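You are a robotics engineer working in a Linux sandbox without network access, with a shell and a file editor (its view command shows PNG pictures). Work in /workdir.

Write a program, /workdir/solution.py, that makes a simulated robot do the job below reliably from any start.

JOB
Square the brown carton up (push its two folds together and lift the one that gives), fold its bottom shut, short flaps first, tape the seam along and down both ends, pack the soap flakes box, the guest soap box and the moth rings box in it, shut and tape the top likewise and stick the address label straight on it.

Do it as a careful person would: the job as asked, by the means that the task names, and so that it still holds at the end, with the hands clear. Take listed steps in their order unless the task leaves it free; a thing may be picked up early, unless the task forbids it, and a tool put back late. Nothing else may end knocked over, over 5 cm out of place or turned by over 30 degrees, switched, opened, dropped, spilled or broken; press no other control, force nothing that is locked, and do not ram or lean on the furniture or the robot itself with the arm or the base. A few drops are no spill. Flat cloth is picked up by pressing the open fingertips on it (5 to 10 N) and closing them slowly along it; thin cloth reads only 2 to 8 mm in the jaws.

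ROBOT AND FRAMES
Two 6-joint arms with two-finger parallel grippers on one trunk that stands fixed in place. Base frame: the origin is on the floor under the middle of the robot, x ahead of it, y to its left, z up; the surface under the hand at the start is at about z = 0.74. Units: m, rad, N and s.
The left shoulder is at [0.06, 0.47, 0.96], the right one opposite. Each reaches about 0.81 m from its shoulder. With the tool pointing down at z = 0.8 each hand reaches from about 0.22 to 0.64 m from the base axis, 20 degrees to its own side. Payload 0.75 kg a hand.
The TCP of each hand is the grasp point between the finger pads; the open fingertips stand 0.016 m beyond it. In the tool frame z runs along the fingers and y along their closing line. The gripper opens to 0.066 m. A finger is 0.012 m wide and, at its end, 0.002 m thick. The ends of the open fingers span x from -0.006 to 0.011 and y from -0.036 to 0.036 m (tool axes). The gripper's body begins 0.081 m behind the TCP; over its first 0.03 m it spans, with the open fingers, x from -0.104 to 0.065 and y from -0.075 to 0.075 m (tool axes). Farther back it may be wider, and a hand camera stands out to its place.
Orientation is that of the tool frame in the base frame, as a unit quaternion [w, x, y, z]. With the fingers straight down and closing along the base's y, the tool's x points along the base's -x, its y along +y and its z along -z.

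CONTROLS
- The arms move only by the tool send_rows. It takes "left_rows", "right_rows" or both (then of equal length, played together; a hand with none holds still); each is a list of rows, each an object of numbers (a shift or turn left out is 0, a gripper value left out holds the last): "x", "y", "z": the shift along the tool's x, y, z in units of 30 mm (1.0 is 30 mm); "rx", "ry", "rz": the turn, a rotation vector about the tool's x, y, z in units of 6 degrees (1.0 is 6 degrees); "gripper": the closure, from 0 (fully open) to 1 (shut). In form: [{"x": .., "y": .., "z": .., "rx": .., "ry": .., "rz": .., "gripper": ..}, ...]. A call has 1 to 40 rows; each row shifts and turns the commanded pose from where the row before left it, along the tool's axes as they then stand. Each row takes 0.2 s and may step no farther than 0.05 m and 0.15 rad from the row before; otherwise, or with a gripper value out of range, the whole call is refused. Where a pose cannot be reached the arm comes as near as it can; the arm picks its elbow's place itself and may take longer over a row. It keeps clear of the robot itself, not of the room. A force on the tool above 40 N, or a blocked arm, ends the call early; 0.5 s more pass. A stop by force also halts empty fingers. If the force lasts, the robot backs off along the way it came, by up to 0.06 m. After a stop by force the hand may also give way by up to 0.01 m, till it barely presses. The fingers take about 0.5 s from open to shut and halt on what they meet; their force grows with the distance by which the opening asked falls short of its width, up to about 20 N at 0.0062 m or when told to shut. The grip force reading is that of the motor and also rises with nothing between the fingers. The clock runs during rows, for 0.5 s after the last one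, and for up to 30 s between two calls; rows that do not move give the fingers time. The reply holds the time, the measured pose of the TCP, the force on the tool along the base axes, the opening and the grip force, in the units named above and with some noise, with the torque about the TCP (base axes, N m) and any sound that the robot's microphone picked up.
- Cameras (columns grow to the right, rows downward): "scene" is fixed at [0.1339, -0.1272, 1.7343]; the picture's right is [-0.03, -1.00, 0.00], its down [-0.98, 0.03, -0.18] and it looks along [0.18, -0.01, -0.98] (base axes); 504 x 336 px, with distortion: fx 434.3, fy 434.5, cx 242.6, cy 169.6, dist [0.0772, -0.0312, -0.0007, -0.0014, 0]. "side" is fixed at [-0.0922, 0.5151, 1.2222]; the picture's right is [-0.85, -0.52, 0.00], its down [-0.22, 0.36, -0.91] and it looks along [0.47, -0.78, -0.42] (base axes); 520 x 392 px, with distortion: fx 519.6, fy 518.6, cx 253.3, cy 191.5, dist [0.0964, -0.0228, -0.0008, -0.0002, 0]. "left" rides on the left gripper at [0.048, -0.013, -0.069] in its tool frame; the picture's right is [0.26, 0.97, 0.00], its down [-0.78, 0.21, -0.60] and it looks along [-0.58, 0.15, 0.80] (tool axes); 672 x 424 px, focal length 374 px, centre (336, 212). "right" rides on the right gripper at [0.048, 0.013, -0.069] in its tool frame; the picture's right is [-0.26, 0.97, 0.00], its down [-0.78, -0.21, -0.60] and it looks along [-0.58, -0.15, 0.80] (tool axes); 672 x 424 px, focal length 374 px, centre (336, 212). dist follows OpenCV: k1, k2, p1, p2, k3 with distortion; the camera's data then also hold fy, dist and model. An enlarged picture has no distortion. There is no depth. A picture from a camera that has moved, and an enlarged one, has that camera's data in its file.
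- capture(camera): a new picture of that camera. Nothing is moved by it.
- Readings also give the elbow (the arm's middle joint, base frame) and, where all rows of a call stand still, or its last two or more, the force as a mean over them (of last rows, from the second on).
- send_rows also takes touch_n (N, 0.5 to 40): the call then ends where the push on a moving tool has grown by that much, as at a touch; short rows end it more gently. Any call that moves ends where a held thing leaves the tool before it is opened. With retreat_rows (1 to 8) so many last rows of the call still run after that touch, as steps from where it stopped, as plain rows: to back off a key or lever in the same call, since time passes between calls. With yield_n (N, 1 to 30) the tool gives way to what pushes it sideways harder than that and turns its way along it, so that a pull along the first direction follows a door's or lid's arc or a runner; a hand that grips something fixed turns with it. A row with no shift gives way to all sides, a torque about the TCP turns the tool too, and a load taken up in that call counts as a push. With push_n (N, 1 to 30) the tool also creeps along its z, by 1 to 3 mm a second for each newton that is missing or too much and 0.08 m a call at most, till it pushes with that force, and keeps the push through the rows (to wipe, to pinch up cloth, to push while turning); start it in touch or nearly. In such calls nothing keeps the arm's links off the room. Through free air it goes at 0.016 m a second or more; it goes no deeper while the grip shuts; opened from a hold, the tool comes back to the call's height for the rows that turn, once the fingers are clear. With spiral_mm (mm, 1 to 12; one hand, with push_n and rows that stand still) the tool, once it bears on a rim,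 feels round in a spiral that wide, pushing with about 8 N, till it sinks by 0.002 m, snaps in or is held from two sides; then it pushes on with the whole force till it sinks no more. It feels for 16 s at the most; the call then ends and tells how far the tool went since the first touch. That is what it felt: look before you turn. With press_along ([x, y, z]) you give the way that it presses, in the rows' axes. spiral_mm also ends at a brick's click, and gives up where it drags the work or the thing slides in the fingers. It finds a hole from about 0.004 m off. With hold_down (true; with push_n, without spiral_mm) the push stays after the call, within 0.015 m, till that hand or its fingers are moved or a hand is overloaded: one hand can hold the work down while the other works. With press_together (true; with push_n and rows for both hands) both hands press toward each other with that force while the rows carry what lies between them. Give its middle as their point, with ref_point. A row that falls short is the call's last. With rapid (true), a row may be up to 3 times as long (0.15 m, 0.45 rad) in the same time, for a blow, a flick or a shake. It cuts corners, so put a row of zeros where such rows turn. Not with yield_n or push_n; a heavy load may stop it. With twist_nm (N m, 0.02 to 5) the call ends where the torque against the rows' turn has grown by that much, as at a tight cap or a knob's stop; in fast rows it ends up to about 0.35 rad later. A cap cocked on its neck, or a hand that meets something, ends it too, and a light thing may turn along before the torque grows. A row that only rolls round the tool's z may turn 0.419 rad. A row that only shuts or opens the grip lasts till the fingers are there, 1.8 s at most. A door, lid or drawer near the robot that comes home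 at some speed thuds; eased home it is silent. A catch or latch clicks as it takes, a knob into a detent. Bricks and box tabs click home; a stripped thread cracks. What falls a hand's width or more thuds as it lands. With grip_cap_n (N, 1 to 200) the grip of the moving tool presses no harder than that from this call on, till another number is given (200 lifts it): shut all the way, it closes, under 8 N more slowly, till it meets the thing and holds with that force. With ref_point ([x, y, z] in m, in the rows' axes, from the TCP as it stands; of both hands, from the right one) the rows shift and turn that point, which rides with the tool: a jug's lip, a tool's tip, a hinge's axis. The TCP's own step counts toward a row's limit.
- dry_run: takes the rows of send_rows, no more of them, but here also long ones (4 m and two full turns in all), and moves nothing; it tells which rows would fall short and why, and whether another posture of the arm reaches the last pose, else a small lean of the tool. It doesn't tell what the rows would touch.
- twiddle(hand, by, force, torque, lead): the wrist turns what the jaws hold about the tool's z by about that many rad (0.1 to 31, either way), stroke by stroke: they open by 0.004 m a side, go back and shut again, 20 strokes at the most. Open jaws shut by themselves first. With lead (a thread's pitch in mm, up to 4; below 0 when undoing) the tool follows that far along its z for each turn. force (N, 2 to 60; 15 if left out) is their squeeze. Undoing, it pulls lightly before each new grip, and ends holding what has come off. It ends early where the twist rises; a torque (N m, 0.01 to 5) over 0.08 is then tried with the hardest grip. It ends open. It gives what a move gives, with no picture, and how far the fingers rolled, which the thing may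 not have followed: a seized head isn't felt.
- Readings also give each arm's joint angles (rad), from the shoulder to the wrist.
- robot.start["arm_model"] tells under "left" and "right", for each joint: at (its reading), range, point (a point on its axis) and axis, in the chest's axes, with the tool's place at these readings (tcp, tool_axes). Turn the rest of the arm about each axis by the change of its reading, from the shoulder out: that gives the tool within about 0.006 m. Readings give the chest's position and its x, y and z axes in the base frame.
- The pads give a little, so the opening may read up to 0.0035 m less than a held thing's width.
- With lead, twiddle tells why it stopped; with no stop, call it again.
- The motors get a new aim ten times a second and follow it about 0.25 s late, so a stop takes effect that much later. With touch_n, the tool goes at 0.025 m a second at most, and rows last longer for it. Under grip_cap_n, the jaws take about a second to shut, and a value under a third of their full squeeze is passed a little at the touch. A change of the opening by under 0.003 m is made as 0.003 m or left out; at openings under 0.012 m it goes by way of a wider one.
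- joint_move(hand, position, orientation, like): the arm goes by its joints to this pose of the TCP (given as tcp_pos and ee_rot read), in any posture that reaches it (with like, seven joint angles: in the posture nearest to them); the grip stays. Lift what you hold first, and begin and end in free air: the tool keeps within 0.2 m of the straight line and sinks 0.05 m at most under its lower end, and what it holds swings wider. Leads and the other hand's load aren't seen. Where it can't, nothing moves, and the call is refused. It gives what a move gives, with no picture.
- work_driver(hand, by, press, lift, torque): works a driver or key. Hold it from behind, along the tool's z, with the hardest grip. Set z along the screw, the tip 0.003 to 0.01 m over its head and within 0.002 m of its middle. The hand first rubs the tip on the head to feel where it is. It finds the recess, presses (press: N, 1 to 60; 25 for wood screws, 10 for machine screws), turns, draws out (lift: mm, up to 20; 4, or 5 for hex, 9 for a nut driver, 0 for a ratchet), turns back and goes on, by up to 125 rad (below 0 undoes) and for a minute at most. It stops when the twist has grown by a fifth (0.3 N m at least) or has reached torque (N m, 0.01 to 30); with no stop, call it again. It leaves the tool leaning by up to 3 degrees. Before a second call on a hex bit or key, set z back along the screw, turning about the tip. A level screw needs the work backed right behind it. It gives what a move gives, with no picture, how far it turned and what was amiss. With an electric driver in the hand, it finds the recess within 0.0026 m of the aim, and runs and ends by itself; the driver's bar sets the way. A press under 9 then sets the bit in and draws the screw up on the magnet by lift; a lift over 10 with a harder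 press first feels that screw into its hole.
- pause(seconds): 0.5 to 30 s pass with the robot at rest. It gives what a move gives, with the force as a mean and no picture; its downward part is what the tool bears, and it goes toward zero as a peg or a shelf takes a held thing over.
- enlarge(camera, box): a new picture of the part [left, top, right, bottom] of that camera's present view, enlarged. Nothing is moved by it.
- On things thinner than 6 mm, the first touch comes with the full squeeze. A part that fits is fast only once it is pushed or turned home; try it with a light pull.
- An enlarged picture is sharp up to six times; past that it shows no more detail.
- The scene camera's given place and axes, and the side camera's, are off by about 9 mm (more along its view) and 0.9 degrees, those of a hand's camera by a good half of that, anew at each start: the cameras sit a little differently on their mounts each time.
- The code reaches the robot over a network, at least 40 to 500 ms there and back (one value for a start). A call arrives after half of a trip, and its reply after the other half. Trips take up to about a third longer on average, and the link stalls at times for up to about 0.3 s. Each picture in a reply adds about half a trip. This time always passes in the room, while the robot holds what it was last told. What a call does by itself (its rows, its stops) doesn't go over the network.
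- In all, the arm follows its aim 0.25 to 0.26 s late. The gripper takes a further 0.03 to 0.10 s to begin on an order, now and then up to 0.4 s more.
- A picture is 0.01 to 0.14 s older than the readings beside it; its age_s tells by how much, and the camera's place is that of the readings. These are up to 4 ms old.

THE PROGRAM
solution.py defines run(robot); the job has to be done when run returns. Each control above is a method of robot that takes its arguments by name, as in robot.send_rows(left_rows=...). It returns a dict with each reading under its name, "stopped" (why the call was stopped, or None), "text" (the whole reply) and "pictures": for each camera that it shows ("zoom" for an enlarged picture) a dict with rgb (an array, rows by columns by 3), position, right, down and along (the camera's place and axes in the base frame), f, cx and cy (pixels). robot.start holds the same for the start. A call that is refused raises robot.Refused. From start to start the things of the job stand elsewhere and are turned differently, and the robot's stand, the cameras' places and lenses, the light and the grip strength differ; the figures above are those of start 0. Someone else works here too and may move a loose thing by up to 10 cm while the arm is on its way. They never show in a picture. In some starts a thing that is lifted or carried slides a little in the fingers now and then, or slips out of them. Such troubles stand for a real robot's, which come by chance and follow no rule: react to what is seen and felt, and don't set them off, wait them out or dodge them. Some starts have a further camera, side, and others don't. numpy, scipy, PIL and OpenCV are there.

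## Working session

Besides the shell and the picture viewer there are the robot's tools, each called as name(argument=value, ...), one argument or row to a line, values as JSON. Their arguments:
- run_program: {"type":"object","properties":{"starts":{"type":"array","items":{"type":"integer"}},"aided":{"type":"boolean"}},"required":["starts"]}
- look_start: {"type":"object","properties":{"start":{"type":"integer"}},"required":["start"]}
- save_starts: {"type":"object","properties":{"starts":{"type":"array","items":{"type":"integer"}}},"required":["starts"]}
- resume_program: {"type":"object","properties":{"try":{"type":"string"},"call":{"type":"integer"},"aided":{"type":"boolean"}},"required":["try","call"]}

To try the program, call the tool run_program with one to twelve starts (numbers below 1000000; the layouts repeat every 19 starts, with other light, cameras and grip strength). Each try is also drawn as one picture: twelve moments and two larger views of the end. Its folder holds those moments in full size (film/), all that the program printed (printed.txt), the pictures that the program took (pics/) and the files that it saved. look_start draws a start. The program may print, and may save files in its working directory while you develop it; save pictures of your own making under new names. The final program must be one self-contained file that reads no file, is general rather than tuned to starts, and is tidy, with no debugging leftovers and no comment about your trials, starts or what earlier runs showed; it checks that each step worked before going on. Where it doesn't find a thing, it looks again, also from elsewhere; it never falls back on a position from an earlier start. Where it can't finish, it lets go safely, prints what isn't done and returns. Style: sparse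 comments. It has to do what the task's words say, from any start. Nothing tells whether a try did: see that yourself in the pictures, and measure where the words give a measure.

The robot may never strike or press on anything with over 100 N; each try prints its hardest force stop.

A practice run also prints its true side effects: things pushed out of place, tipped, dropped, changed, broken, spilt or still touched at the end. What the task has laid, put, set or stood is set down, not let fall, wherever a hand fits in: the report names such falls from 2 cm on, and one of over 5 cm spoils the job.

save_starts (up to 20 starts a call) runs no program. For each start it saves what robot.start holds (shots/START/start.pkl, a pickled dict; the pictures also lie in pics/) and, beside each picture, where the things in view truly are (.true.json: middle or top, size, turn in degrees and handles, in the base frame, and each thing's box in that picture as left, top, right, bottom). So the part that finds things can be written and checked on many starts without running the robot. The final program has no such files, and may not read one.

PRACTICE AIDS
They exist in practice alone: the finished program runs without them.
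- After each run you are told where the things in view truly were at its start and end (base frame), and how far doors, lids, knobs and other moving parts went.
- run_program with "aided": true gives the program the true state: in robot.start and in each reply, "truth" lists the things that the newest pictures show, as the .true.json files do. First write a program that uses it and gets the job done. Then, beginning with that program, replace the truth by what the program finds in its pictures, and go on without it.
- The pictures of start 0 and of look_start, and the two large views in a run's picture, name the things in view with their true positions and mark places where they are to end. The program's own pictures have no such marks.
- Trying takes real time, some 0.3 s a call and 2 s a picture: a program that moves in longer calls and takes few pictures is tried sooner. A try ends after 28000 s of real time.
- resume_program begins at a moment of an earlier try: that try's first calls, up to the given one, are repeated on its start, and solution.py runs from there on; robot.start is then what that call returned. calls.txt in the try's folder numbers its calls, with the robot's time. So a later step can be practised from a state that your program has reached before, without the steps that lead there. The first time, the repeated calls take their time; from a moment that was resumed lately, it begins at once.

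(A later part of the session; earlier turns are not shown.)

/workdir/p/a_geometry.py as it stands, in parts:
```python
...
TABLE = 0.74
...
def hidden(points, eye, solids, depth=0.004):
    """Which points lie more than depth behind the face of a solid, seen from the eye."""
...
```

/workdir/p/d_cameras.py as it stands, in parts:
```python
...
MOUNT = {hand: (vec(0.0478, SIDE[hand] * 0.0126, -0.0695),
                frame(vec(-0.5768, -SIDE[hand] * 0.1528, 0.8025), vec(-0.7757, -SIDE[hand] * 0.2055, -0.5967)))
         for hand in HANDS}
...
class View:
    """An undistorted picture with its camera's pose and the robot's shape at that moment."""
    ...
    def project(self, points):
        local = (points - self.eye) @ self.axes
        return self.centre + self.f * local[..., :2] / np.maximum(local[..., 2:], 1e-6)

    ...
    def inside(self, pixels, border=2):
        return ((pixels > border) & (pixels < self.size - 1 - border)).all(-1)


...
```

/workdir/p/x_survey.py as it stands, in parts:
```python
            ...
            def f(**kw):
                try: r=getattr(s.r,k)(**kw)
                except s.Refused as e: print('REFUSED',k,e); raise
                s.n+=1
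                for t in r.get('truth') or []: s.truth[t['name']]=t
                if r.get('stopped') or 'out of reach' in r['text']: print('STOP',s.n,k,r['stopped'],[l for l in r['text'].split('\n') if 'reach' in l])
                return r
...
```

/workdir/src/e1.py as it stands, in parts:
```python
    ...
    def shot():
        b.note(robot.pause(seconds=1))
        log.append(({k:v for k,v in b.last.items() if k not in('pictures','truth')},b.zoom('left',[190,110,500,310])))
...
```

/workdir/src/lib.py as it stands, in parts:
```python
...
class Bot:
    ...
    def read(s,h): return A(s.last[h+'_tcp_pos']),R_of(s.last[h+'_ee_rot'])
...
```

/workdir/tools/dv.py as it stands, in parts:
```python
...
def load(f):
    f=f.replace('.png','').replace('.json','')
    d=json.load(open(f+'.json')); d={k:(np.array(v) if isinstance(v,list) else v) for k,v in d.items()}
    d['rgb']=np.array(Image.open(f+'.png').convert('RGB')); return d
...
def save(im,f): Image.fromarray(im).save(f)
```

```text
truly, at the start (base frame, m): soap flakes box middle [0.317, 0.153, 0.77], turned -96.0 degrees; brown carton inside top [0.272, -0.063, 0.818], turned -81.0 degrees; guest soap box middle [0.281, 0.281, 0.76], turned 80.0 degrees; moth rings box middle [0.222, 0.181, 0.771], turned -79.0 degrees; address label middle [0.473, 0.24, 0.815], turned -116.0 degrees; brown carton left wall middle [0.309, -0.027, 0.748], turned to 2.0 degrees (shut 90.0, open 0.0); brown carton left top flap middle [0.39, -0.014, 0.748], turned to 0.0 degrees (shut 90.0, open 0.0); brown carton front top flap middle [0.399, -0.044, 0.742], turned to 0.0 degrees (shut 90.0, open 0.0); brown carton left bottom flap middle [0.227, -0.04, 0.748], turned to 0.0 degrees (shut 90.0, open 0.0); brown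 carton front bottom flap middle [0.228, -0.07, 0.742], turned to 0.0 degrees (shut 90.0, open 0.0); brown carton back wall middle [0.336, -0.205, 0.751], turned to 178.0 degrees (shut 90.0, open 0.0); brown carton back top flap middle [0.422, -0.192, 0.751], turned to 0.0 degrees (shut 90.0, open 0.0); brown carton right wall middle [0.341, -0.235, 0.744], turned to 2.0 degrees (shut 90.0, open 0.0); brown carton back bottom flap middle [0.251, -0.218, 0.751], turned to 0.0 degrees (shut 90.0, open 0.0); brown carton right top flap middle [0.422, -0.222, 0.744], turned to -0.0 degrees (shut 90.0, open 0.0); label feeder middle [0.496, 0.229, 0.777], turned -116.0 degrees
truly, at the end (base frame, m): soap flakes box middle [0.317, 0.153, 0.77], turned -96.0 degrees; brown carton inside top [0.272, -0.063, 0.818], turned -81.0 degrees; guest soap box middle [0.281, 0.281, 0.76], turned 80.0 degrees; moth rings box middle [0.222, 0.181, 0.771], turned -79.0 degrees; address label middle [0.473, 0.24, 0.815], turned -116.0 degrees; red tape gun middle [0.434, -0.437, 0.769], turned -20.0 degrees
truly, parts that move: brown carton left wall turns from 90 (shut) to 0 (open) degrees: 2 at the start, 2 to 2 on the way, 2 at the end; brown carton left top flap turns from 90 (shut) to 0 (open) degrees: 0 at the start, 0 to 0 on the way, 0 at the end; brown carton front top flap turns from 90 (shut) to 0 (open) degrees: 0 at the start, 0 to 0 on the way, 0 at the end; brown carton left bottom flap turns from 90 (shut) to 0 (open) degrees: 0 at the start, 0 to 0 on the way, 0 at the end; brown carton front bottom flap turns from 90 (shut) to 0 (open) degrees: 0 at the start, 0 to 0 on the way, 0 at the end; brown carton back wall turns from 90 (shut) to 0 (open) degrees: 178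 at the start, 178 to 178 on the way, 178 at the end; brown carton back top flap turns from 90 (shut) to 0 (open) degrees: 0 at the start, 0 to 0 on the way, 0 at the end; brown carton right wall turns from 90 (shut) to 0 (open) degrees: 2 at the start, 2 to 2 on the way, 2 at the end
603 {'left': 1612, 'right': 1157, 'scene': 143, 'side': 0} {'left': array([-0.0007, -0.0034, -0.0058,  0.0028, -0.0034, -0.0008, -0.0052,
        0.0044, -0.0024, -0.0056,  0.014 ,  0.0576]), 'right': array([-0.0058, -0.0027,  0.0021, -0.0087, -0.003 , -0.0016,  0.0006,
        0.0037, -0.0035,  0.0147, -0.012 , -0.0705]), 'scene': array([ 0.0013,  0.0026, -0.0016,  0.0048, -0.0013,  0.0117]), 'side': array([0., 0., 0., 0., 0., 0.])}
time 126.63317012786865 135.5

start 4: the program ran to its end; ended at 138 s after 87 calls; force stops 0; side effects: none; picture: runs/072_start4/film.png
truly, at the start (base frame, m): soap flakes box middle [0.371, 0.09, 0.77], turned -86.0 degrees; brown carton inside top [0.311, -0.089, 0.818], turned -85.0 degrees; guest soap box middle [0.417, 0.191, 0.76], turned -77.0 degrees; moth rings box middle [0.271, 0.124, 0.771], turned -96.0 degrees; address label middle [0.531, 0.133, 0.815], turned -102.0 degrees; label feeder middle [0.557, 0.128, 0.777], turned -102.0 degrees; brown carton left wall middle [0.35, -0.055, 0.748], turned to 2.0 degrees (shut 90.0, open 0.0); brown carton back wall middle [0.367, -0.234, 0.751], turned to 178.0 degrees (shut 90.0, open 0.0); brown carton front bottom flap middle [0.267, -0.093, 0.742], turned to 0.0 degrees (shut 90.0, open 0.0); brown carton left bottom flap middle [0.268, -0.063, 0.748], turned to 0.0 degrees (shut 90.0, open 0.0); brown carton back bottom flap middle [0.281, -0.242, 0.751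], turned to 0.0 degrees (shut 90.0, open 0.0); brown carton right wall middle [0.369, -0.265, 0.744], turned to 2.0 degrees (shut 90.0, open 0.0); brown carton right bottom flap middle [0.287, -0.272, 0.744], turned to -0.0 degrees (shut 90.0, open 0.0); brown carton left top flap middle [0.433, -0.048, 0.748], turned to 0.0 degrees (shut 90.0, open 0.0); brown carton front top flap middle [0.439, -0.077, 0.742], turned to 0.0 degrees (shut 90.0, open 0.0); brown carton back top flap middle [0.453, -0.227, 0.751], turned to 0.0 degrees (shut 90.0, open 0.0)
truly, at the end (base frame, m): brown carton middle [0.353, -0.085, 0.742], turned -85.0 degrees; soap flakes box middle [0.371, 0.09, 0.77], turned -86.0 degrees; brown carton inside top [0.311, -0.089, 0.818], turned -85.0 degrees; guest soap box middle [0.417, 0.191, 0.76], turned -77.0 degrees; moth rings box middle [0.271, 0.124, 0.771], turned -96.0 degrees; address label middle [0.531, 0.133, 0.815], turned -102.0 degrees
truly, parts that move: brown carton left wall turns from 90 (shut) to 0 (open) degrees: 2 at the start, 2 to 2 on the way, 2 at the end; brown carton back wall turns from 90 (shut) to 0 (open) degrees: 178 at the start, 178 to 178 on the way, 178 at the end; brown carton front bottom flap turns from 90 (shut) to 0 (open) degrees: 0 at the start, 0 to 0 on the way, 0 at the end; brown carton left bottom flap turns from 90 (shut) to 0 (open) degrees: 0 at the start, 0 to 0 on the way, 0 at the end; brown carton back bottom flap turns from 90 (shut) to 0 (open) degrees: 0 at the start, 0 to 0 on the way, 0 at the end; brown carton right wall turns from 90 (shut) to 0 (open) degrees: 2 at the start, 2 to 2 on the way, 2 at the end; brown carton right bottom flap turns from 90 (shut) to 0 (open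) degrees: -0 at the start, -0 to -0 on the way, -0 at the end; brown carton left top flap turns from 90 (shut) to 0 (open) degrees: 0 at the start, 0 to 0 on the way, 0 at the end
494 {'left': 554, 'right': 1450, 'scene': 204, 'side': 171} {'left': array([ 0.0011, -0.0051,  0.0011,  0.0003, -0.0019,  0.0017, -0.0167,
       -0.0022,  0.0004,  0.0223,  0.024 , -0.0318]), 'right': array([ 0.0022,  0.001 , -0.0025,  0.0048, -0.0065,  0.0009,  0.0375,
        0.003 , -0.0044, -0.0852, -0.0144,  0.0376]), 'scene': array([-0.0019,  0.001 ,  0.0095,  0.0048, -0.0048,  0.0049]), 'side': array([ 0.0015,  0.0008,  0.001 ,  0.0021, -0.0004,  0.0063])}
time 125.4978928565979 138.2

start 5: the program ran to its end; ended at 145 s after 87 calls; force stops 0; side effects: none; picture: runs/072_start5/film.png
truly, at the start (base frame, m): brown carton middle [0.295, -0.076, 0.742], turned -76.0 degrees; soap flakes box middle [0.325, 0.109, 0.77], turned 108.0 degrees; brown carton inside top [0.254, -0.087, 0.818], turned -76.0 degrees; guest soap box middle [0.33, 0.199, 0.76], turned -111.0 degrees; moth rings box middle [0.229, 0.177, 0.771], turned -105.0 degrees; address label middle [0.487, 0.167, 0.815], turned -85.0 degrees; label feeder middle [0.513, 0.17, 0.777], turned -85.0 degrees; brown carton back wall middle [0.331, -0.222, 0.751], turned to 178.0 degrees (shut 90.0, open 0.0); brown carton back top flap middle [0.415, -0.201, 0.751], turned to 0.0 degrees (shut 90.0, open 0.0); brown carton left top flap middle [0.367, -0.027, 0.748], turned to 0.0 degrees (shut 90.0, open 0.0); brown carton left wall middle [0.287, -0.047, 0.748], turned to 2.0 degrees (shut 90.0, open 0.0); brown carton front top flap middle [0.379, -0.055, 0.742], turned to 0.0 degrees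 (shut 90.0, open 0.0); brown carton back bottom flap middle [0.247, -0.243, 0.751], turned to 0.0 degrees (shut 90.0, open 0.0); brown carton front bottom flap middle [0.211, -0.097, 0.742], turned to 0.0 degrees (shut 90.0, open 0.0); brown carton left bottom flap middle [0.207, -0.067, 0.748], turned to 0.0 degrees (shut 90.0, open 0.0); carton leaflet middle [0.584, -0.128, 0.873], turned -89.0 degrees
truly, at the end (base frame, m): brown carton middle [0.295, -0.076, 0.742], turned -76.0 degrees; soap flakes box middle [0.325, 0.109, 0.77], turned 108.0 degrees; brown carton inside top [0.254, -0.087, 0.818], turned -76.0 degrees; guest soap box middle [0.33, 0.199, 0.76], turned -111.0 degrees; moth rings box middle [0.229, 0.177, 0.771], turned -105.0 degrees; address label middle [0.487, 0.167, 0.815], turned -85.0 degrees; red tape gun middle [0.447, -0.48, 0.769], turned 3.0 degrees
truly, parts that move: brown carton back wall turns from 90 (shut) to 0 (open) degrees: 178 at the start, 178 to 178 on the way, 178 at the end; brown carton back top flap turns from 90 (shut) to 0 (open) degrees: 0 at the start, 0 to 0 on the way, 0 at the end; brown carton left top flap turns from 90 (shut) to 0 (open) degrees: 0 at the start, 0 to 0 on the way, 0 at the end; brown carton left wall turns from 90 (shut) to 0 (open) degrees: 2 at the start, 2 to 2 on the way, 2 at the end; brown carton front top flap turns from 90 (shut) to 0 (open) degrees: 0 at the start, 0 to 0 on the way, 0 at the end; brown carton back bottom flap turns from 90 (shut) to 0 (open) degrees: 0 at the start, 0 to 0 on the way, 0 at the end; brown carton front bottom flap turns from 90 (shut) to 0 (open) degrees: 0 at the start, 0 to 0 on the way, 0 at the end; brown carton left bottom flap turns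 from 90 (shut) to 0 (open) degrees: 0 at the start, 0 to 0 on the way, 0 at the end
429 {'left': 927, 'right': 879, 'scene': 132, 'side': 217} {'left': array([ 0.002 , -0.0036, -0.002 ,  0.0034,  0.0014,  0.0016,  0.0324,
        0.0023, -0.0068, -0.0568, -0.0015, -0.0393]), 'right': array([-0.0058, -0.002 ,  0.0037, -0.0015,  0.0005,  0.    , -0.0076,
        0.    ,  0.0049, -0.0063,  0.0494, -0.0033]), 'scene': array([-0.0009, -0.0012,  0.0016,  0.0015, -0.004 , -0.009 ]), 'side': array([ 0.0008, -0.0051, -0.0037,  0.0005,  0.005 , -0.0123])}
time 123.54776453971863 144.7

start 6: the program ran to its end; ended at 141 s after 87 calls; force stops 0; side effects: none; picture: runs/072_start6/film.png
truly, at the start (base frame, m): brown carton middle [0.375, -0.055, 0.742], turned -94.0 degrees; soap flakes box middle [0.381, 0.119, 0.77], turned -148.0 degrees; brown carton inside top [0.333, -0.052, 0.818], turned -94.0 degrees; guest soap box middle [0.365, 0.24, 0.76], turned 172.0 degrees; moth rings box middle [0.243, 0.165, 0.771], turned -102.0 degrees; address label middle [0.513, 0.165, 0.815], turned -86.0 degrees; brown carton left wall middle [0.377, -0.025, 0.748], turned to 2.0 degrees (shut 90.0, open 0.0); brown carton left bottom flap middle [0.295, -0.02, 0.748], turned to 0.0 degrees (shut 90.0, open 0.0); brown carton front bottom flap middle [0.289, -0.05, 0.742], turned to 0.0 degrees (shut 90.0, open 0.0); brown carton back wall middle [0.366, -0.205, 0.751], turned to 178.0 degrees (shut 90.0, open 0.0); brown carton left top flap middle [0.46, -0.031, 0.748], turned to 0.0 degrees (shut 90.0, open 0.0); brown carton back bottom flap middle [0.279, -0.199, 0.751], turned to 0.0 degrees (shut 90.0, open 0.0); brown carton front top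 flap middle [0.462, -0.061, 0.742], turned to 0.0 degrees (shut 90.0, open 0.0); brown carton right wall middle [0.364, -0.235, 0.744], turned to 2.0 degrees (shut 90.0, open 0.0); brown carton back top flap middle [0.452, -0.211, 0.751], turned to 0.0 degrees (shut 90.0, open 0.0); brown carton right bottom flap middle [0.281, -0.229, 0.744], turned to -0.0 degrees (shut 90.0, open 0.0)
truly, at the end (base frame, m): soap flakes box middle [0.381, 0.119, 0.77], turned -148.0 degrees; brown carton inside top [0.333, -0.052, 0.818], turned -94.0 degrees; guest soap box middle [0.365, 0.24, 0.76], turned 172.0 degrees; moth rings box middle [0.243, 0.165, 0.771], turned -102.0 degrees; address label middle [0.513, 0.165, 0.815], turned -86.0 degrees; red tape gun middle [0.376, -0.464, 0.769], turned 2.0 degrees
truly, parts that move: brown carton left wall turns from 90 (shut) to 0 (open) degrees: 2 at the start, 2 to 2 on the way, 2 at the end; brown carton left bottom flap turns from 90 (shut) to 0 (open) degrees: 0 at the start, 0 to 0 on the way, 0 at the end; brown carton front bottom flap turns from 90 (shut) to 0 (open) degrees: 0 at the start, 0 to 0 on the way, 0 at the end; brown carton back wall turns from 90 (shut) to 0 (open) degrees: 178 at the start, 178 to 178 on the way, 178 at the end; brown carton left top flap turns from 90 (shut) to 0 (open) degrees: 0 at the start, 0 to 0 on the way, 0 at the end; brown carton back bottom flap turns from 90 (shut) to 0 (open) degrees: 0 at the start, 0 to 0 on the way, 0 at the end; brown carton front top flap turns from 90 (shut) to 0 (open) degrees: 0 at the start, 0 to 0 on the way, 0 at the end; brown carton right wall turns from 90 (shut) to 0 (open) degrees: 2 at the start, 2 to 2 on the way, 2 at the end
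487 {'left': 745, 'right': 1432, 'scene': 143, 'side': 42} {'left': array([-0.0022, -0.0016,  0.0014, -0.0003,  0.0015, -0.    ,  0.0033,
        0.0013, -0.0001, -0.0022, -0.0021,  0.0182]), 'right': array([ 0.0032, -0.0024, -0.0052, -0.0059,  0.0092,  0.0025, -0.021 ,
       -0.0068,  0.01  ,  0.0466,  0.0085,  0.0745]), 'scene': array([ 0.0036,  0.0002,  0.0053,  0.0037, -0.0172, -0.016 ]), 'side': array([ 0.0001,  0.0004,  0.0005,  0.0002, -0.0025,  0.0024])}
time 126.63603281974792 140.9

start 7: the program ran to its end; ended at 132 s after 87 calls; force stops 0; side effects: none; picture: runs/072_start7/film.png
truly, at the start (base frame, m): brown carton middle [0.422, -0.251, 0.742], turned -97.0 degrees; soap flakes box middle [0.399, -0.053, 0.77], turned 38.0 degrees; brown carton inside top [0.38, -0.246, 0.818], turned -97.0 degrees; guest soap box middle [0.402, 0.087, 0.76], turned -6.0 degrees; moth rings box middle [0.301, 0.048, 0.771], turned 85.0 degrees; address label middle [0.536, 0.014, 0.815], turned -71.0 degrees; label feeder middle [0.561, 0.022, 0.777], turned -71.0 degrees; brown carton back bottom flap middle [0.319, -0.389, 0.751], turned to 0.0 degrees (shut 90.0, open 0.0); brown carton front bottom flap middle [0.336, -0.24, 0.742], turned to 0.0 degrees (shut 90.0, open 0.0); brown carton left bottom flap middle [0.344, -0.211, 0.748], turned to 0.0 degrees (shut 90.0, open 0.0); brown carton back wall middle [0.404, -0.399, 0.751], turned to 178.0 degrees (shut 90.0, open 0.0); brown carton right bottom flap middle [0.319, -0.42, 0.744], turned to -0.0 degrees (shut 90.0, open 0.0); brown carton left wall middle [0.426, -0.221, 0.748], turned to 2.0 degrees (shut 90.0, open 0.0); brown carton right wall middle [0.401,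 -0.43, 0.744], turned to 2.0 degrees (shut 90.0, open 0.0); brown carton back top flap middle [0.49, -0.41, 0.751], turned to 0.0 degrees (shut 90.0, open 0.0); brown carton front top flap middle [0.508, -0.261, 0.742], turned to 0.0 degrees (shut 90.0, open 0.0)
truly, at the end (base frame, m): brown carton middle [0.422, -0.251, 0.742], turned -97.0 degrees; soap flakes box middle [0.399, -0.053, 0.77], turned 38.0 degrees; brown carton inside top [0.38, -0.246, 0.818], turned -97.0 degrees; guest soap box middle [0.402, 0.087, 0.76], turned -6.0 degrees; moth rings box middle [0.301, 0.048, 0.771], turned 85.0 degrees; address label middle [0.536, 0.014, 0.815], turned -71.0 degrees; red tape gun middle [0.38, -0.634, 0.769], turned -12.0 degrees
truly, parts that move: brown carton back bottom flap turns from 90 (shut) to 0 (open) degrees: 0 at the start, 0 to 0 on the way, 0 at the end; brown carton front bottom flap turns from 90 (shut) to 0 (open) degrees: 0 at the start, 0 to 0 on the way, 0 at the end; brown carton left bottom flap turns from 90 (shut) to 0 (open) degrees: 0 at the start, 0 to 0 on the way, 0 at the end; brown carton back wall turns from 90 (shut) to 0 (open) degrees: 178 at the start, 178 to 178 on the way, 178 at the end; brown carton right bottom flap turns from 90 (shut) to 0 (open) degrees: -0 at the start, -0 to -0 on the way, -0 at the end; brown carton left wall turns from 90 (shut) to 0 (open) degrees: 2 at the start, 2 to 2 on the way, 2 at the end; brown carton right wall turns from 90 (shut) to 0 (open) degrees: 2 at the start, 2 to 2 on the way, 2 at the end; brown carton back top flap turns from 90 (shut) to 0 (open) degrees: 0 at the start, 0 to 0 on the way, 0 at the end
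637 {'left': 1426, 'right': 1460, 'scene': 169, 'side': 77} {'left': array([-0.0013,  0.0009, -0.0022, -0.0013, -0.0021, -0.0012, -0.0049,
       -0.0013, -0.0096,  0.0262, -0.0109,  0.0431]), 'right': array([ 0.0043,  0.0018,  0.0036, -0.0051,  0.0116, -0.0014,  0.0077,
       -0.0004, -0.0057, -0.0299, -0.0035, -0.0477]), 'scene': array([ 0.0029, -0.0007, -0.0025, -0.0049, -0.0042,  0.0018]), 'side': array([ 0.0031,  0.0034, -0.0003,  0.0045, -0.0021, -0.0041])}
time 119.70339250564575 132.3

start 8: the program ran to its end; ended at 134 s after 87 calls; force stops 0; side effects: none; picture: runs/072_start8/film.png
truly, at the start (base frame, m): brown carton middle [0.39, -0.2, 0.742], turned -90.0 degrees; soap flakes box middle [0.393, 0.028, 0.77], turned -172.0 degrees; brown carton inside top [0.348, -0.2, 0.818], turned -90.0 degrees; guest soap box middle [0.339, 0.153, 0.76], turned 6.0 degrees; moth rings box middle [0.275, 0.06, 0.771], turned -90.0 degrees; address label middle [0.494, 0.06, 0.815], turned -90.0 degrees; label feeder middle [0.52, 0.06, 0.777], turned -90.0 degrees; brown carton left bottom flap middle [0.308, -0.17, 0.748], turned to 0.0 degrees (shut 90.0, open 0.0); brown carton front bottom flap middle [0.304, -0.2, 0.742], turned to 0.0 degrees (shut 90.0, open 0.0); brown carton left wall middle [0.39, -0.17, 0.748], turned to 2.0 degrees (shut 90.0, open 0.0); brown carton left top flap middle [0.473, -0.17, 0.748], turned to 0.0 degrees (shut 90.0, open 0.0); brown carton back bottom flap middle [0.304, -0.35, 0.751], turned to 0.0 degrees (shut 90.0, open 0.0); brown carton back wall middle [0.39, -0.35, 0.751], turned to 178.0 degrees (shut 90.0, open 0.0); brown carton front top flap middle [0.477, -0.2, 0.742],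 turned to 0.0 degrees (shut 90.0, open 0.0); brown carton right bottom flap middle [0.308, -0.38, 0.744], turned to -0.0 degrees (shut 90.0, open 0.0); brown carton back top flap middle [0.477, -0.35, 0.751], turned to 0.0 degrees (shut 90.0, open 0.0)
truly, at the end (base frame, m): brown carton middle [0.39, -0.2, 0.742], turned -90.0 degrees; soap flakes box middle [0.393, 0.028, 0.77], turned -172.0 degrees; brown carton inside top [0.348, -0.2, 0.818], turned -90.0 degrees; guest soap box middle [0.339, 0.153, 0.76], turned 6.0 degrees; moth rings box middle [0.275, 0.06, 0.771], turned -90.0 degrees; address label middle [0.494, 0.06, 0.815], turned -90.0 degrees; red tape gun middle [0.4, -0.57, 0.769], turned 0.0 degrees
truly, parts that move: brown carton left bottom flap turns from 90 (shut) to 0 (open) degrees: 0 at the start, 0 to 0 on the way, 0 at the end; brown carton front bottom flap turns from 90 (shut) to 0 (open) degrees: 0 at the start, 0 to 0 on the way, 0 at the end; brown carton left wall turns from 90 (shut) to 0 (open) degrees: 2 at the start, 2 to 2 on the way, 2 at the end; brown carton left top flap turns from 90 (shut) to 0 (open) degrees: 0 at the start, 0 to 0 on the way, 0 at the end; brown carton back bottom flap turns from 90 (shut) to 0 (open) degrees: 0 at the start, 0 to 0 on the way, 0 at the end; brown carton back wall turns from 90 (shut) to 0 (open) degrees: 178 at the start, 178 to 178 on the way, 178 at the end; brown carton front top flap turns from 90 (shut) to 0 (open) degrees: 0 at the start, 0 to 0 on the way, 0 at the end; brown carton right bottom flap turns from 90 (shut) to 0 (open) degrees: -0 at the start, -0 to -0 on the way, -0 at the end
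594 {'left': 1353, 'right': 1310, 'scene': 124, 'side': 150} {'left': array([-0.0007, -0.0012,  0.0012, -0.0049,  0.0048,  0.0006,  0.0098,
        0.0007, -0.009 , -0.063 ,  0.0026, -0.0121]), 'right': array([-0.0031, -0.0017, -0.0019,  0.0008,  0.0007, -0.0001, -0.0067,
       -0.009 , -0.0009,  0.0581, -0.0536, -0.0103]), 'scene': array([ 0.0025,  0.0031,  0.0035, -0.0041, -0.017 ,  0.0248]), 'side': array([ 0.0047,  0.0024,  0.001 ,  0.0002, -0.0046,  0.0085])}
time 126.48473882675171 134.2

start 9: the program ran to its end; ended at 135 s after 87 calls; force stops 0; side effects: none; picture: runs/072_start9/film.png
truly, at the start (base frame, m): brown carton middle [0.349, -0.131, 0.742], turned -93.0 degrees; soap flakes box middle [0.337, 0.082, 0.77], turned -97.0 degrees; brown carton inside top [0.307, -0.128, 0.818], turned -93.0 degrees; guest soap box middle [0.336, 0.19, 0.76], turned -134.0 degrees; moth rings box middle [0.225, 0.115, 0.771], turned -115.0 degrees; address label middle [0.486, 0.107, 0.815], turned -75.0 degrees; brown carton back wall middle [0.34, -0.28, 0.751], turned to 178.0 degrees (shut 90.0, open 0.0); brown carton back top flap middle [0.426, -0.286, 0.751], turned to 0.0 degrees (shut 90.0, open 0.0); carton leaflet middle [0.592, -0.22, 0.873], turned -85.0 degrees; brown carton right wall middle [0.338, -0.311, 0.744], turned to 2.0 degrees (shut 90.0, open 0.0); brown carton left wall middle [0.351, -0.101, 0.748], turned to 2.0 degrees (shut 90.0, open 0.0); brown carton back bottom flap middle [0.254, -0.275, 0.751], turned to 0.0 degrees (shut 90.0, open 0.0); brown carton right top flap middle [0.42, -0.315, 0.744], turned to -0.0 degrees (shut 90.0, open 0.0); brown carton front top flap middle [0.435, -0.136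, 0.742], turned to 0.0 degrees (shut 90.0, open 0.0); brown carton left top flap middle [0.433, -0.106, 0.748], turned to 0.0 degrees (shut 90.0, open 0.0); brown carton right bottom flap middle [0.256, -0.306, 0.744], turned to -0.0 degrees (shut 90.0, open 0.0)
truly, at the end (base frame, m): brown carton middle [0.349, -0.131, 0.742], turned -93.0 degrees; soap flakes box middle [0.337, 0.082, 0.77], turned -97.0 degrees; brown carton inside top [0.307, -0.128, 0.818], turned -93.0 degrees; guest soap box middle [0.336, 0.19, 0.76], turned -134.0 degrees; moth rings box middle [0.225, 0.115, 0.771], turned -115.0 degrees; address label middle [0.486, 0.107, 0.815], turned -75.0 degrees; red tape gun middle [0.469, -0.571, 0.769], turned 21.0 degrees
truly, parts that move: brown carton back wall turns from 90 (shut) to 0 (open) degrees: 178 at the start, 178 to 178 on the way, 178 at the end; brown carton back top flap turns from 90 (shut) to 0 (open) degrees: 0 at the start, 0 to 0 on the way, 0 at the end; brown carton right wall turns from 90 (shut) to 0 (open) degrees: 2 at the start, 2 to 2 on the way, 2 at the end; brown carton left wall turns from 90 (shut) to 0 (open) degrees: 2 at the start, 2 to 2 on the way, 2 at the end; brown carton back bottom flap turns from 90 (shut) to 0 (open) degrees: 0 at the start, 0 to 0 on the way, 0 at the end; brown carton right top flap turns from 90 (shut) to 0 (open) degrees: -0 at the start, -0 to -0 on the way, -0 at the end; brown carton front top flap turns from 90 (shut) to 0 (open) degrees: 0 at the start, 0 to 0 on the way, 0 at the end; brown carton left top flap turns from 90 (shut) to 0 (open) degrees: 0 at the start, 0 to 0 on the way, 0 at the end
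562 {'left': 903, 'right': 1622, 'scene': 89, 'side': 154} {'left': array([-0.0028, -0.    , -0.0053,  0.0047, -0.0046, -0.0005,  0.0091,
       -0.0029, -0.0104,  0.0038, -0.019 ,  0.0272]), 'right': array([ 0.0015, -0.0022, -0.0008,  0.0085, -0.0016,  0.0017, -0.0001,
       -0.003 , -0.0075, -0.0341,  0.0305,  0.0468]), 'scene': array([-0.0012,  0.0003, -0.0013,  0.0039, -0.0008, -0.0132]), 'side': array([-0.0013, -0.0084,  0.0004,  0.0082, -0.004 , -0.0128])}
time 118.91378712654114 134.4

start 10: the program ran to its end; ended at 158 s after 87 calls; force stops 0; side effects: none; picture: runs/072_start10/film.png
truly, at the start (base frame, m): brown carton middle [0.423, -0.125, 0.742], turned -118.0 degrees; soap flakes box middle [0.401, 0.093, 0.77], turned -168.0 degrees; brown carton inside top [0.386, -0.105, 0.818], turned -118.0 degrees; guest soap box middle [0.402, 0.199, 0.76], turned -47.0 degrees; moth rings box middle [0.302, 0.177, 0.771], turned 36.0 degrees; address label middle [0.517, 0.182, 0.815], turned -98.0 degrees; brown carton back wall middle [0.354, -0.257, 0.751], turned to 178.0 degrees (shut 90.0, open 0.0); brown carton back bottom flap middle [0.277, -0.217, 0.751], turned to 0.0 degrees (shut 90.0, open 0.0); brown carton left wall middle [0.437, -0.098, 0.748], turned to 2.0 degrees (shut 90.0, open 0.0); brown carton front bottom flap middle [0.347, -0.085, 0.742], turned to 0.0 degrees (shut 90.0, open 0.0); brown carton back top flap middle [0.43, -0.297, 0.751], turned to 0.0 degrees (shut 90.0, open 0.0); brown carton left bottom flap middle [0.364, -0.06, 0.748], turned to 0.0 degrees (shut 90.0, open 0.0); brown carton front top flap middle [0.5, -0.165, 0.742], turned to 0.0 degrees (shut 90.0, open 0.0);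 brown carton right bottom flap middle [0.267, -0.246, 0.744], turned to -0.0 degrees (shut 90.0, open 0.0); brown carton left top flap middle [0.51, -0.136, 0.748], turned to 0.0 degrees (shut 90.0, open 0.0); carton leaflet middle [0.686, -0.181, 0.873], turned -93.0 degrees
truly, at the end (base frame, m): brown carton middle [0.423, -0.125, 0.742], turned -118.0 degrees; soap flakes box middle [0.401, 0.093, 0.77], turned -168.0 degrees; brown carton inside top [0.386, -0.105, 0.818], turned -118.0 degrees; guest soap box middle [0.402, 0.199, 0.76], turned -47.0 degrees; moth rings box middle [0.302, 0.177, 0.771], turned 36.0 degrees; address label middle [0.517, 0.182, 0.815], turned -98.0 degrees; red tape gun middle [0.387, -0.499, 0.769], turned -18.0 degrees
truly, parts that move: brown carton back wall turns from 90 (shut) to 0 (open) degrees: 178 at the start, 178 to 178 on the way, 178 at the end; brown carton back bottom flap turns from 90 (shut) to 0 (open) degrees: 0 at the start, 0 to 0 on the way, 0 at the end; brown carton left wall turns from 90 (shut) to 0 (open) degrees: 2 at the start, 2 to 2 on the way, 2 at the end; brown carton front bottom flap turns from 90 (shut) to 0 (open) degrees: 0 at the start, 0 to 0 on the way, 0 at the end; brown carton back top flap turns from 90 (shut) to 0 (open) degrees: 0 at the start, 0 to 0 on the way, 0 at the end; brown carton left bottom flap turns from 90 (shut) to 0 (open) degrees: 0 at the start, 0 to 0 on the way, 0 at the end; brown carton front top flap turns from 90 (shut) to 0 (open) degrees: 0 at the start, 0 to 0 on the way, 0 at the end; brown carton right bottom flap turns from 90 (shut) to 0 (open) degrees: -0 at the start, -0 to -0 on the way, -0 at the end
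582 {'left': 1774, 'right': 682, 'scene': 174, 'side': 255} {'left': array([ 0.0058, -0.0021, -0.0071,  0.0028,  0.0088,  0.    ,  0.0136,
        0.0022, -0.0106, -0.0005, -0.0144,  0.0031]), 'right': array([-0.0037,  0.0009,  0.0036,  0.0035, -0.0016, -0.0017, -0.0091,
        0.0005, -0.0002, -0.0118,  0.0346, -0.0534]), 'scene': array([ 0.002 , -0.005 , -0.0109, -0.0099,  0.0058, -0.0145]), 'side': array([ 0.0041,  0.0114,  0.0025,  0.0062,  0.0001, -0.0184])}
time 131.77477383613586 158.1

start 11: the program ran to its end; ended at 135 s after 87 calls; force stops 0; side effects: none; picture: runs/072_start11/film.png
truly, at the start (base frame, m): brown carton middle [0.468, 0.016, 0.742], turned -83.0 degrees; soap flakes box middle [0.45, 0.187, 0.77], turned -127.0 degrees; brown carton inside top [0.426, 0.011, 0.818], turned -83.0 degrees; guest soap box middle [0.391, 0.293, 0.76], turned 154.0 degrees; moth rings box middle [0.321, 0.185, 0.771], turned -93.0 degrees; address label middle [0.608, 0.225, 0.815], turned -94.0 degrees; brown carton back bottom flap middle [0.4, -0.143, 0.751], turned to 0.0 degrees (shut 90.0, open 0.0); brown carton front bottom flap middle [0.382, 0.006, 0.742], turned to 0.0 degrees (shut 90.0, open 0.0); brown carton left bottom flap middle [0.383, 0.036, 0.748], turned to 0.0 degrees (shut 90.0, open 0.0); brown carton back wall middle [0.486, -0.133, 0.751], turned to 178.0 degrees (shut 90.0, open 0.0); brown carton left wall middle [0.465, 0.046, 0.748], turned to 2.0 degrees (shut 90.0, open 0.0); brown carton back top flap middle [0.571, -0.123, 0.751], turned to 0.0 degrees (shut 90.0, open 0.0); brown carton left top flap middle [0.547, 0.056, 0.748], turned to 0.0 degrees (shut 90.0, open 0.0); brown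 carton front top flap middle [0.554, 0.026, 0.742], turned to 0.0 degrees (shut 90.0, open 0.0); label feeder middle [0.634, 0.224, 0.777], turned -94.0 degrees; carton leaflet middle [0.75, -0.109, 0.873], turned -101.0 degrees
truly, at the end (base frame, m): soap flakes box middle [0.45, 0.187, 0.77], turned -127.0 degrees; brown carton inside top [0.426, 0.011, 0.818], turned -83.0 degrees; guest soap box middle [0.391, 0.293, 0.76], turned 154.0 degrees; moth rings box middle [0.321, 0.185, 0.771], turned -93.0 degrees; address label middle [0.608, 0.225, 0.815], turned -94.0 degrees
truly, parts that move: brown carton back bottom flap turns from 90 (shut) to 0 (open) degrees: 0 at the start, 0 to 0 on the way, 0 at the end; brown carton front bottom flap turns from 90 (shut) to 0 (open) degrees: 0 at the start, 0 to 0 on the way, 0 at the end; brown carton left bottom flap turns from 90 (shut) to 0 (open) degrees: 0 at the start, 0 to 0 on the way, 0 at the end; brown carton back wall turns from 90 (shut) to 0 (open) degrees: 178 at the start, 178 to 178 on the way, 178 at the end; brown carton left wall turns from 90 (shut) to 0 (open) degrees: 2 at the start, 2 to 2 on the way, 2 at the end; brown carton back top flap turns from 90 (shut) to 0 (open) degrees: 0 at the start, 0 to 0 on the way, 0 at the end; brown carton left top flap turns from 90 (shut) to 0 (open) degrees: 0 at the start, 0 to 0 on the way, 0 at the end; brown carton front top flap turns from 90 (shut) to 0 (open) degrees: 0 at the start, 0 to 0 on the way, 0 at the end
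343 {'left': 868, 'right': 553, 'scene': 110, 'side': 138} {'left': array([ 0.0038,  0.0039,  0.0029, -0.    , -0.0006, -0.0024, -0.0156,
       -0.0039,  0.0116,  0.0311, -0.0233,  0.0566]), 'right': array([-0.0003,  0.0014, -0.0039, -0.0028, -0.0032, -0.0015, -0.0243,
       -0.0021,  0.0025,  0.0862, -0.0203, -0.0477]), 'scene': array([ 0.0034,  0.0011, -0.0062,  0.0047,  0.001 ,  0.0083]), 'side': array([-0.0006,  0.0058,  0.0077,  0.0014,  0.0002,  0.0145])}
time 121.01542901992798 135.1
```

```bash
cd /workdir
cat > tools/load.py <<'E'
import pickle,glob,json,sys,time
from PIL import Image
exec(''.join(open(f).read() for f in sorted(glob.glob('/workdir/p/[a-k]_*.py'))))
np.set_printoptions(precision=3,suppress=True,linewidth=200)
def load_view(d,shot,fix):
    n,name,given,shape=shot[:4]; f=glob.glob(f'{d}/pics/{n:03d}_*.png')[0]
    p=json.load(open(f[:-3]+'json')); p['rgb']=np.array(Image.open(f).convert('RGB'))
    return View(name,p,given,fix[name],shape)
def survey(s):
    d=sorted(glob.glob(f'/workdir/runs/*_start{s}/survey.pkl'))[-1][:-11]; shots,fix,cloud,truth=pickle.load(open(d+'/survey.pkl','rb'))
    return [load_view(d,x,fix) for x in shots],fix,cloud,truth
def sheet(ims,cols,out='/workdir/view/a.png',scale=1):
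    h=max(i.shape[0] for i in ims); w=max(i.shape[1] for i in ims); M=np.zeros((h*-(-len(ims)//cols),w*cols,3),np.uint8)
    for k,i in enumerate(ims):
        if i.ndim==2: i=np.dstack([i]*3)
        M[k//cols*h:k//cols*h+i.shape[0],k%cols*w:k%cols*w+i.shape[1]]=i
    Image.fromarray(cv2.resize(M,None,fx=scale,fy=scale,interpolation=cv2.INTER_AREA)).save(out)
E
python3 - <<'E' 2>&1 | tail -20
exec(open('/workdir/tools/load.py').read())
ims=[]
for s in range(12):
    V,fix,cloud,T=survey(s)
    xs=np.arange(0.85,0.1,-0.003); ys=np.arange(0.8,-0.9,-0.003); P=np.stack([*np.meshgrid(xs,ys,indexing='ij'),np.full((len(xs),len(ys)),TABLE)],-1)
    im=np.zeros(P.shape,np.uint8)
    for v in V[8:-4]+V[-4:]:
        uv=v.project(P); ok=v.inside(uv)&(((P-v.eye)@v.axes[:,2])>0.05)
        if v.name!='scene': ok&=(~hidden(P[::1].reshape(-1,3),v.eye,v.robot_shape[4+5:21] if v.name=='left' else v.robot_shape[25+5:]).reshape(ok.shape))
        r=cv2.remap(v.rgb,*uv.astype(np.float32).transpose(2,0,1),cv2.INTER_LINEAR); im[ok]=r[ok]
    for p in cloud: cv2.circle(im,(int((0.8-p[1])/0.003),int((0.85-p[0])/0.003)),1,(255,0,0) if p[2]>0.83 else (0,255,0) if p[2]>0.755 else (0,0,255),-1)
    for x in(0.175,0.3): im[int((0.85-x)/0.003),::3]=255
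    for y in(0.6,0.3,0,-0.3,-0.6): im[::3,int((0.8-y)/0.003)]=255
    cv2.putText(im,str(s),(5,20),0,0.7,(255,255,0),2); ims.append(im)
    print(s,[(n.split()[-1],*T[n]['centre'][:2],T[n]['yaw']) for n in('carton leaflet','red tape gun','label feeder') if n in T])
sheet(ims,3)
E
```

```text
Traceback (most recent call last):
  File "<stdin>", line 4, in <module>
  File "<string>", line 11, in survey
  File "<string>", line 6, in load_view
IndexError: list index out of range
```

View /workdir/view/a.png

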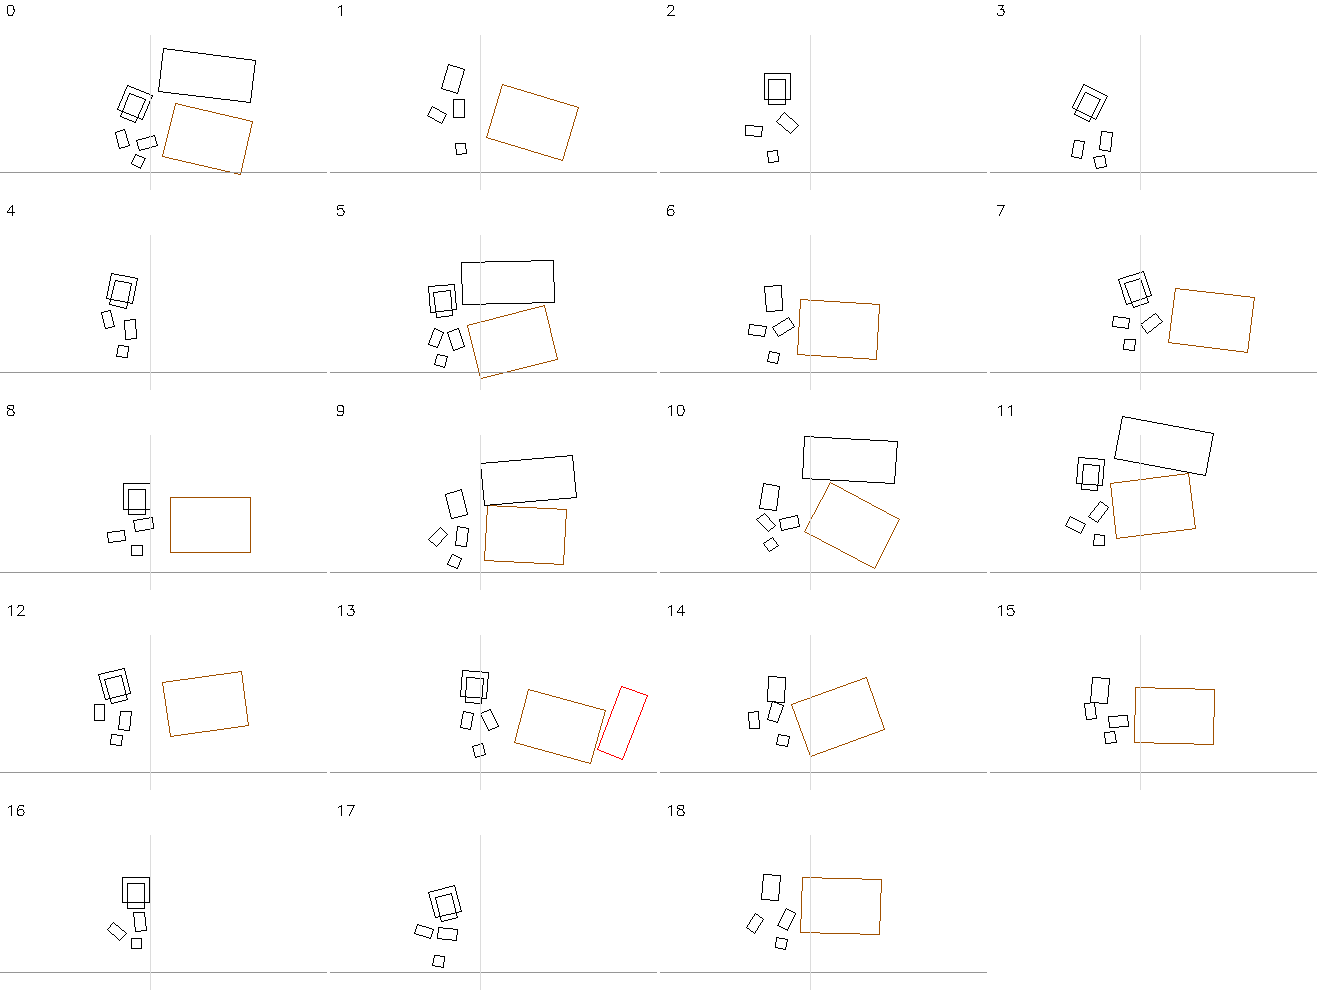

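```bash
cd /workdir && ls runs/072_start0 runs/072_start0/pics | grep -v json | tr '\n' ' '; echo; head -16 runs/072_start0/calls.txt | tr '\n' ';'; python3 -c "
import pickle
print([(s[0],s[1]) for s in pickle.load(open('runs/072_start0/survey.pkl','rb'))[0]])"
```

```text
runs/072_start0: calls.txt film film.png pics printed.txt solution.py survey.pkl  runs/072_start0/pics: 000_left.png 000_right.png 000_scene.png 000_side.png 006_zoom.png 007_zoom.png 009_zoom.png 010_zoom.png 011_zoom.png 012_zoom.png 013_zoom.png 014_zoom.png 018_right.png 022_right.png 025_right.png 029_right.png 033_right.png 038_right.png 042_right.png 046_right.png 050_right.png 053_right.png 058_right.png 063_left.png 067_left.png 071_left.png 074_left.png 078_left.png 082_left.png 086_left.png 089_left.png 093_left.png 097_left.png 101_left.png 103_zoom.png 105_zoom.png 106_zoom.png 107_zoom.png 
1 0.9 s joint_move;2 5.8 s send_rows;3 6.9 s joint_move;4 10.4 s send_rows;5 10.8 s enlarge;6 11.3 s enlarge;7 11.9 s enlarge;8 12.4 s enlarge;9 13.0 s enlarge;10 13.6 s enlarge;11 14.1 s enlarge;12 14.6 s enlarge;13 17.7 s send_rows;14 19.1 s pause;15 19.6 s capture;16 22.4 s send_rows;[(5, 'scene'), (6, 'scene'), (7, 'scene'), (8, 'scene'), (9, 'side'), (10, 'side'), (11, 'side'), (12, 'side'), (15, 'right'), (18, 'right'), (21, 'right'), (24, 'right'), (27, 'right'), (31, 'right'), (34, 'right'), (37, 'right'), (40, 'right'), (43, 'right'), (47, 'right'), (51, 'left'), (54, 'left'), (57, 'left'), (60, 'left'), (63, 'left'), (66, 'left'), (69, 'left'), (72, 'left'), (75, 'left'), (78, 'left'), (81, 'left'), (83, 'scene'), (84, 'scene'), (85, 'scene'), (86, 'scene')]
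```

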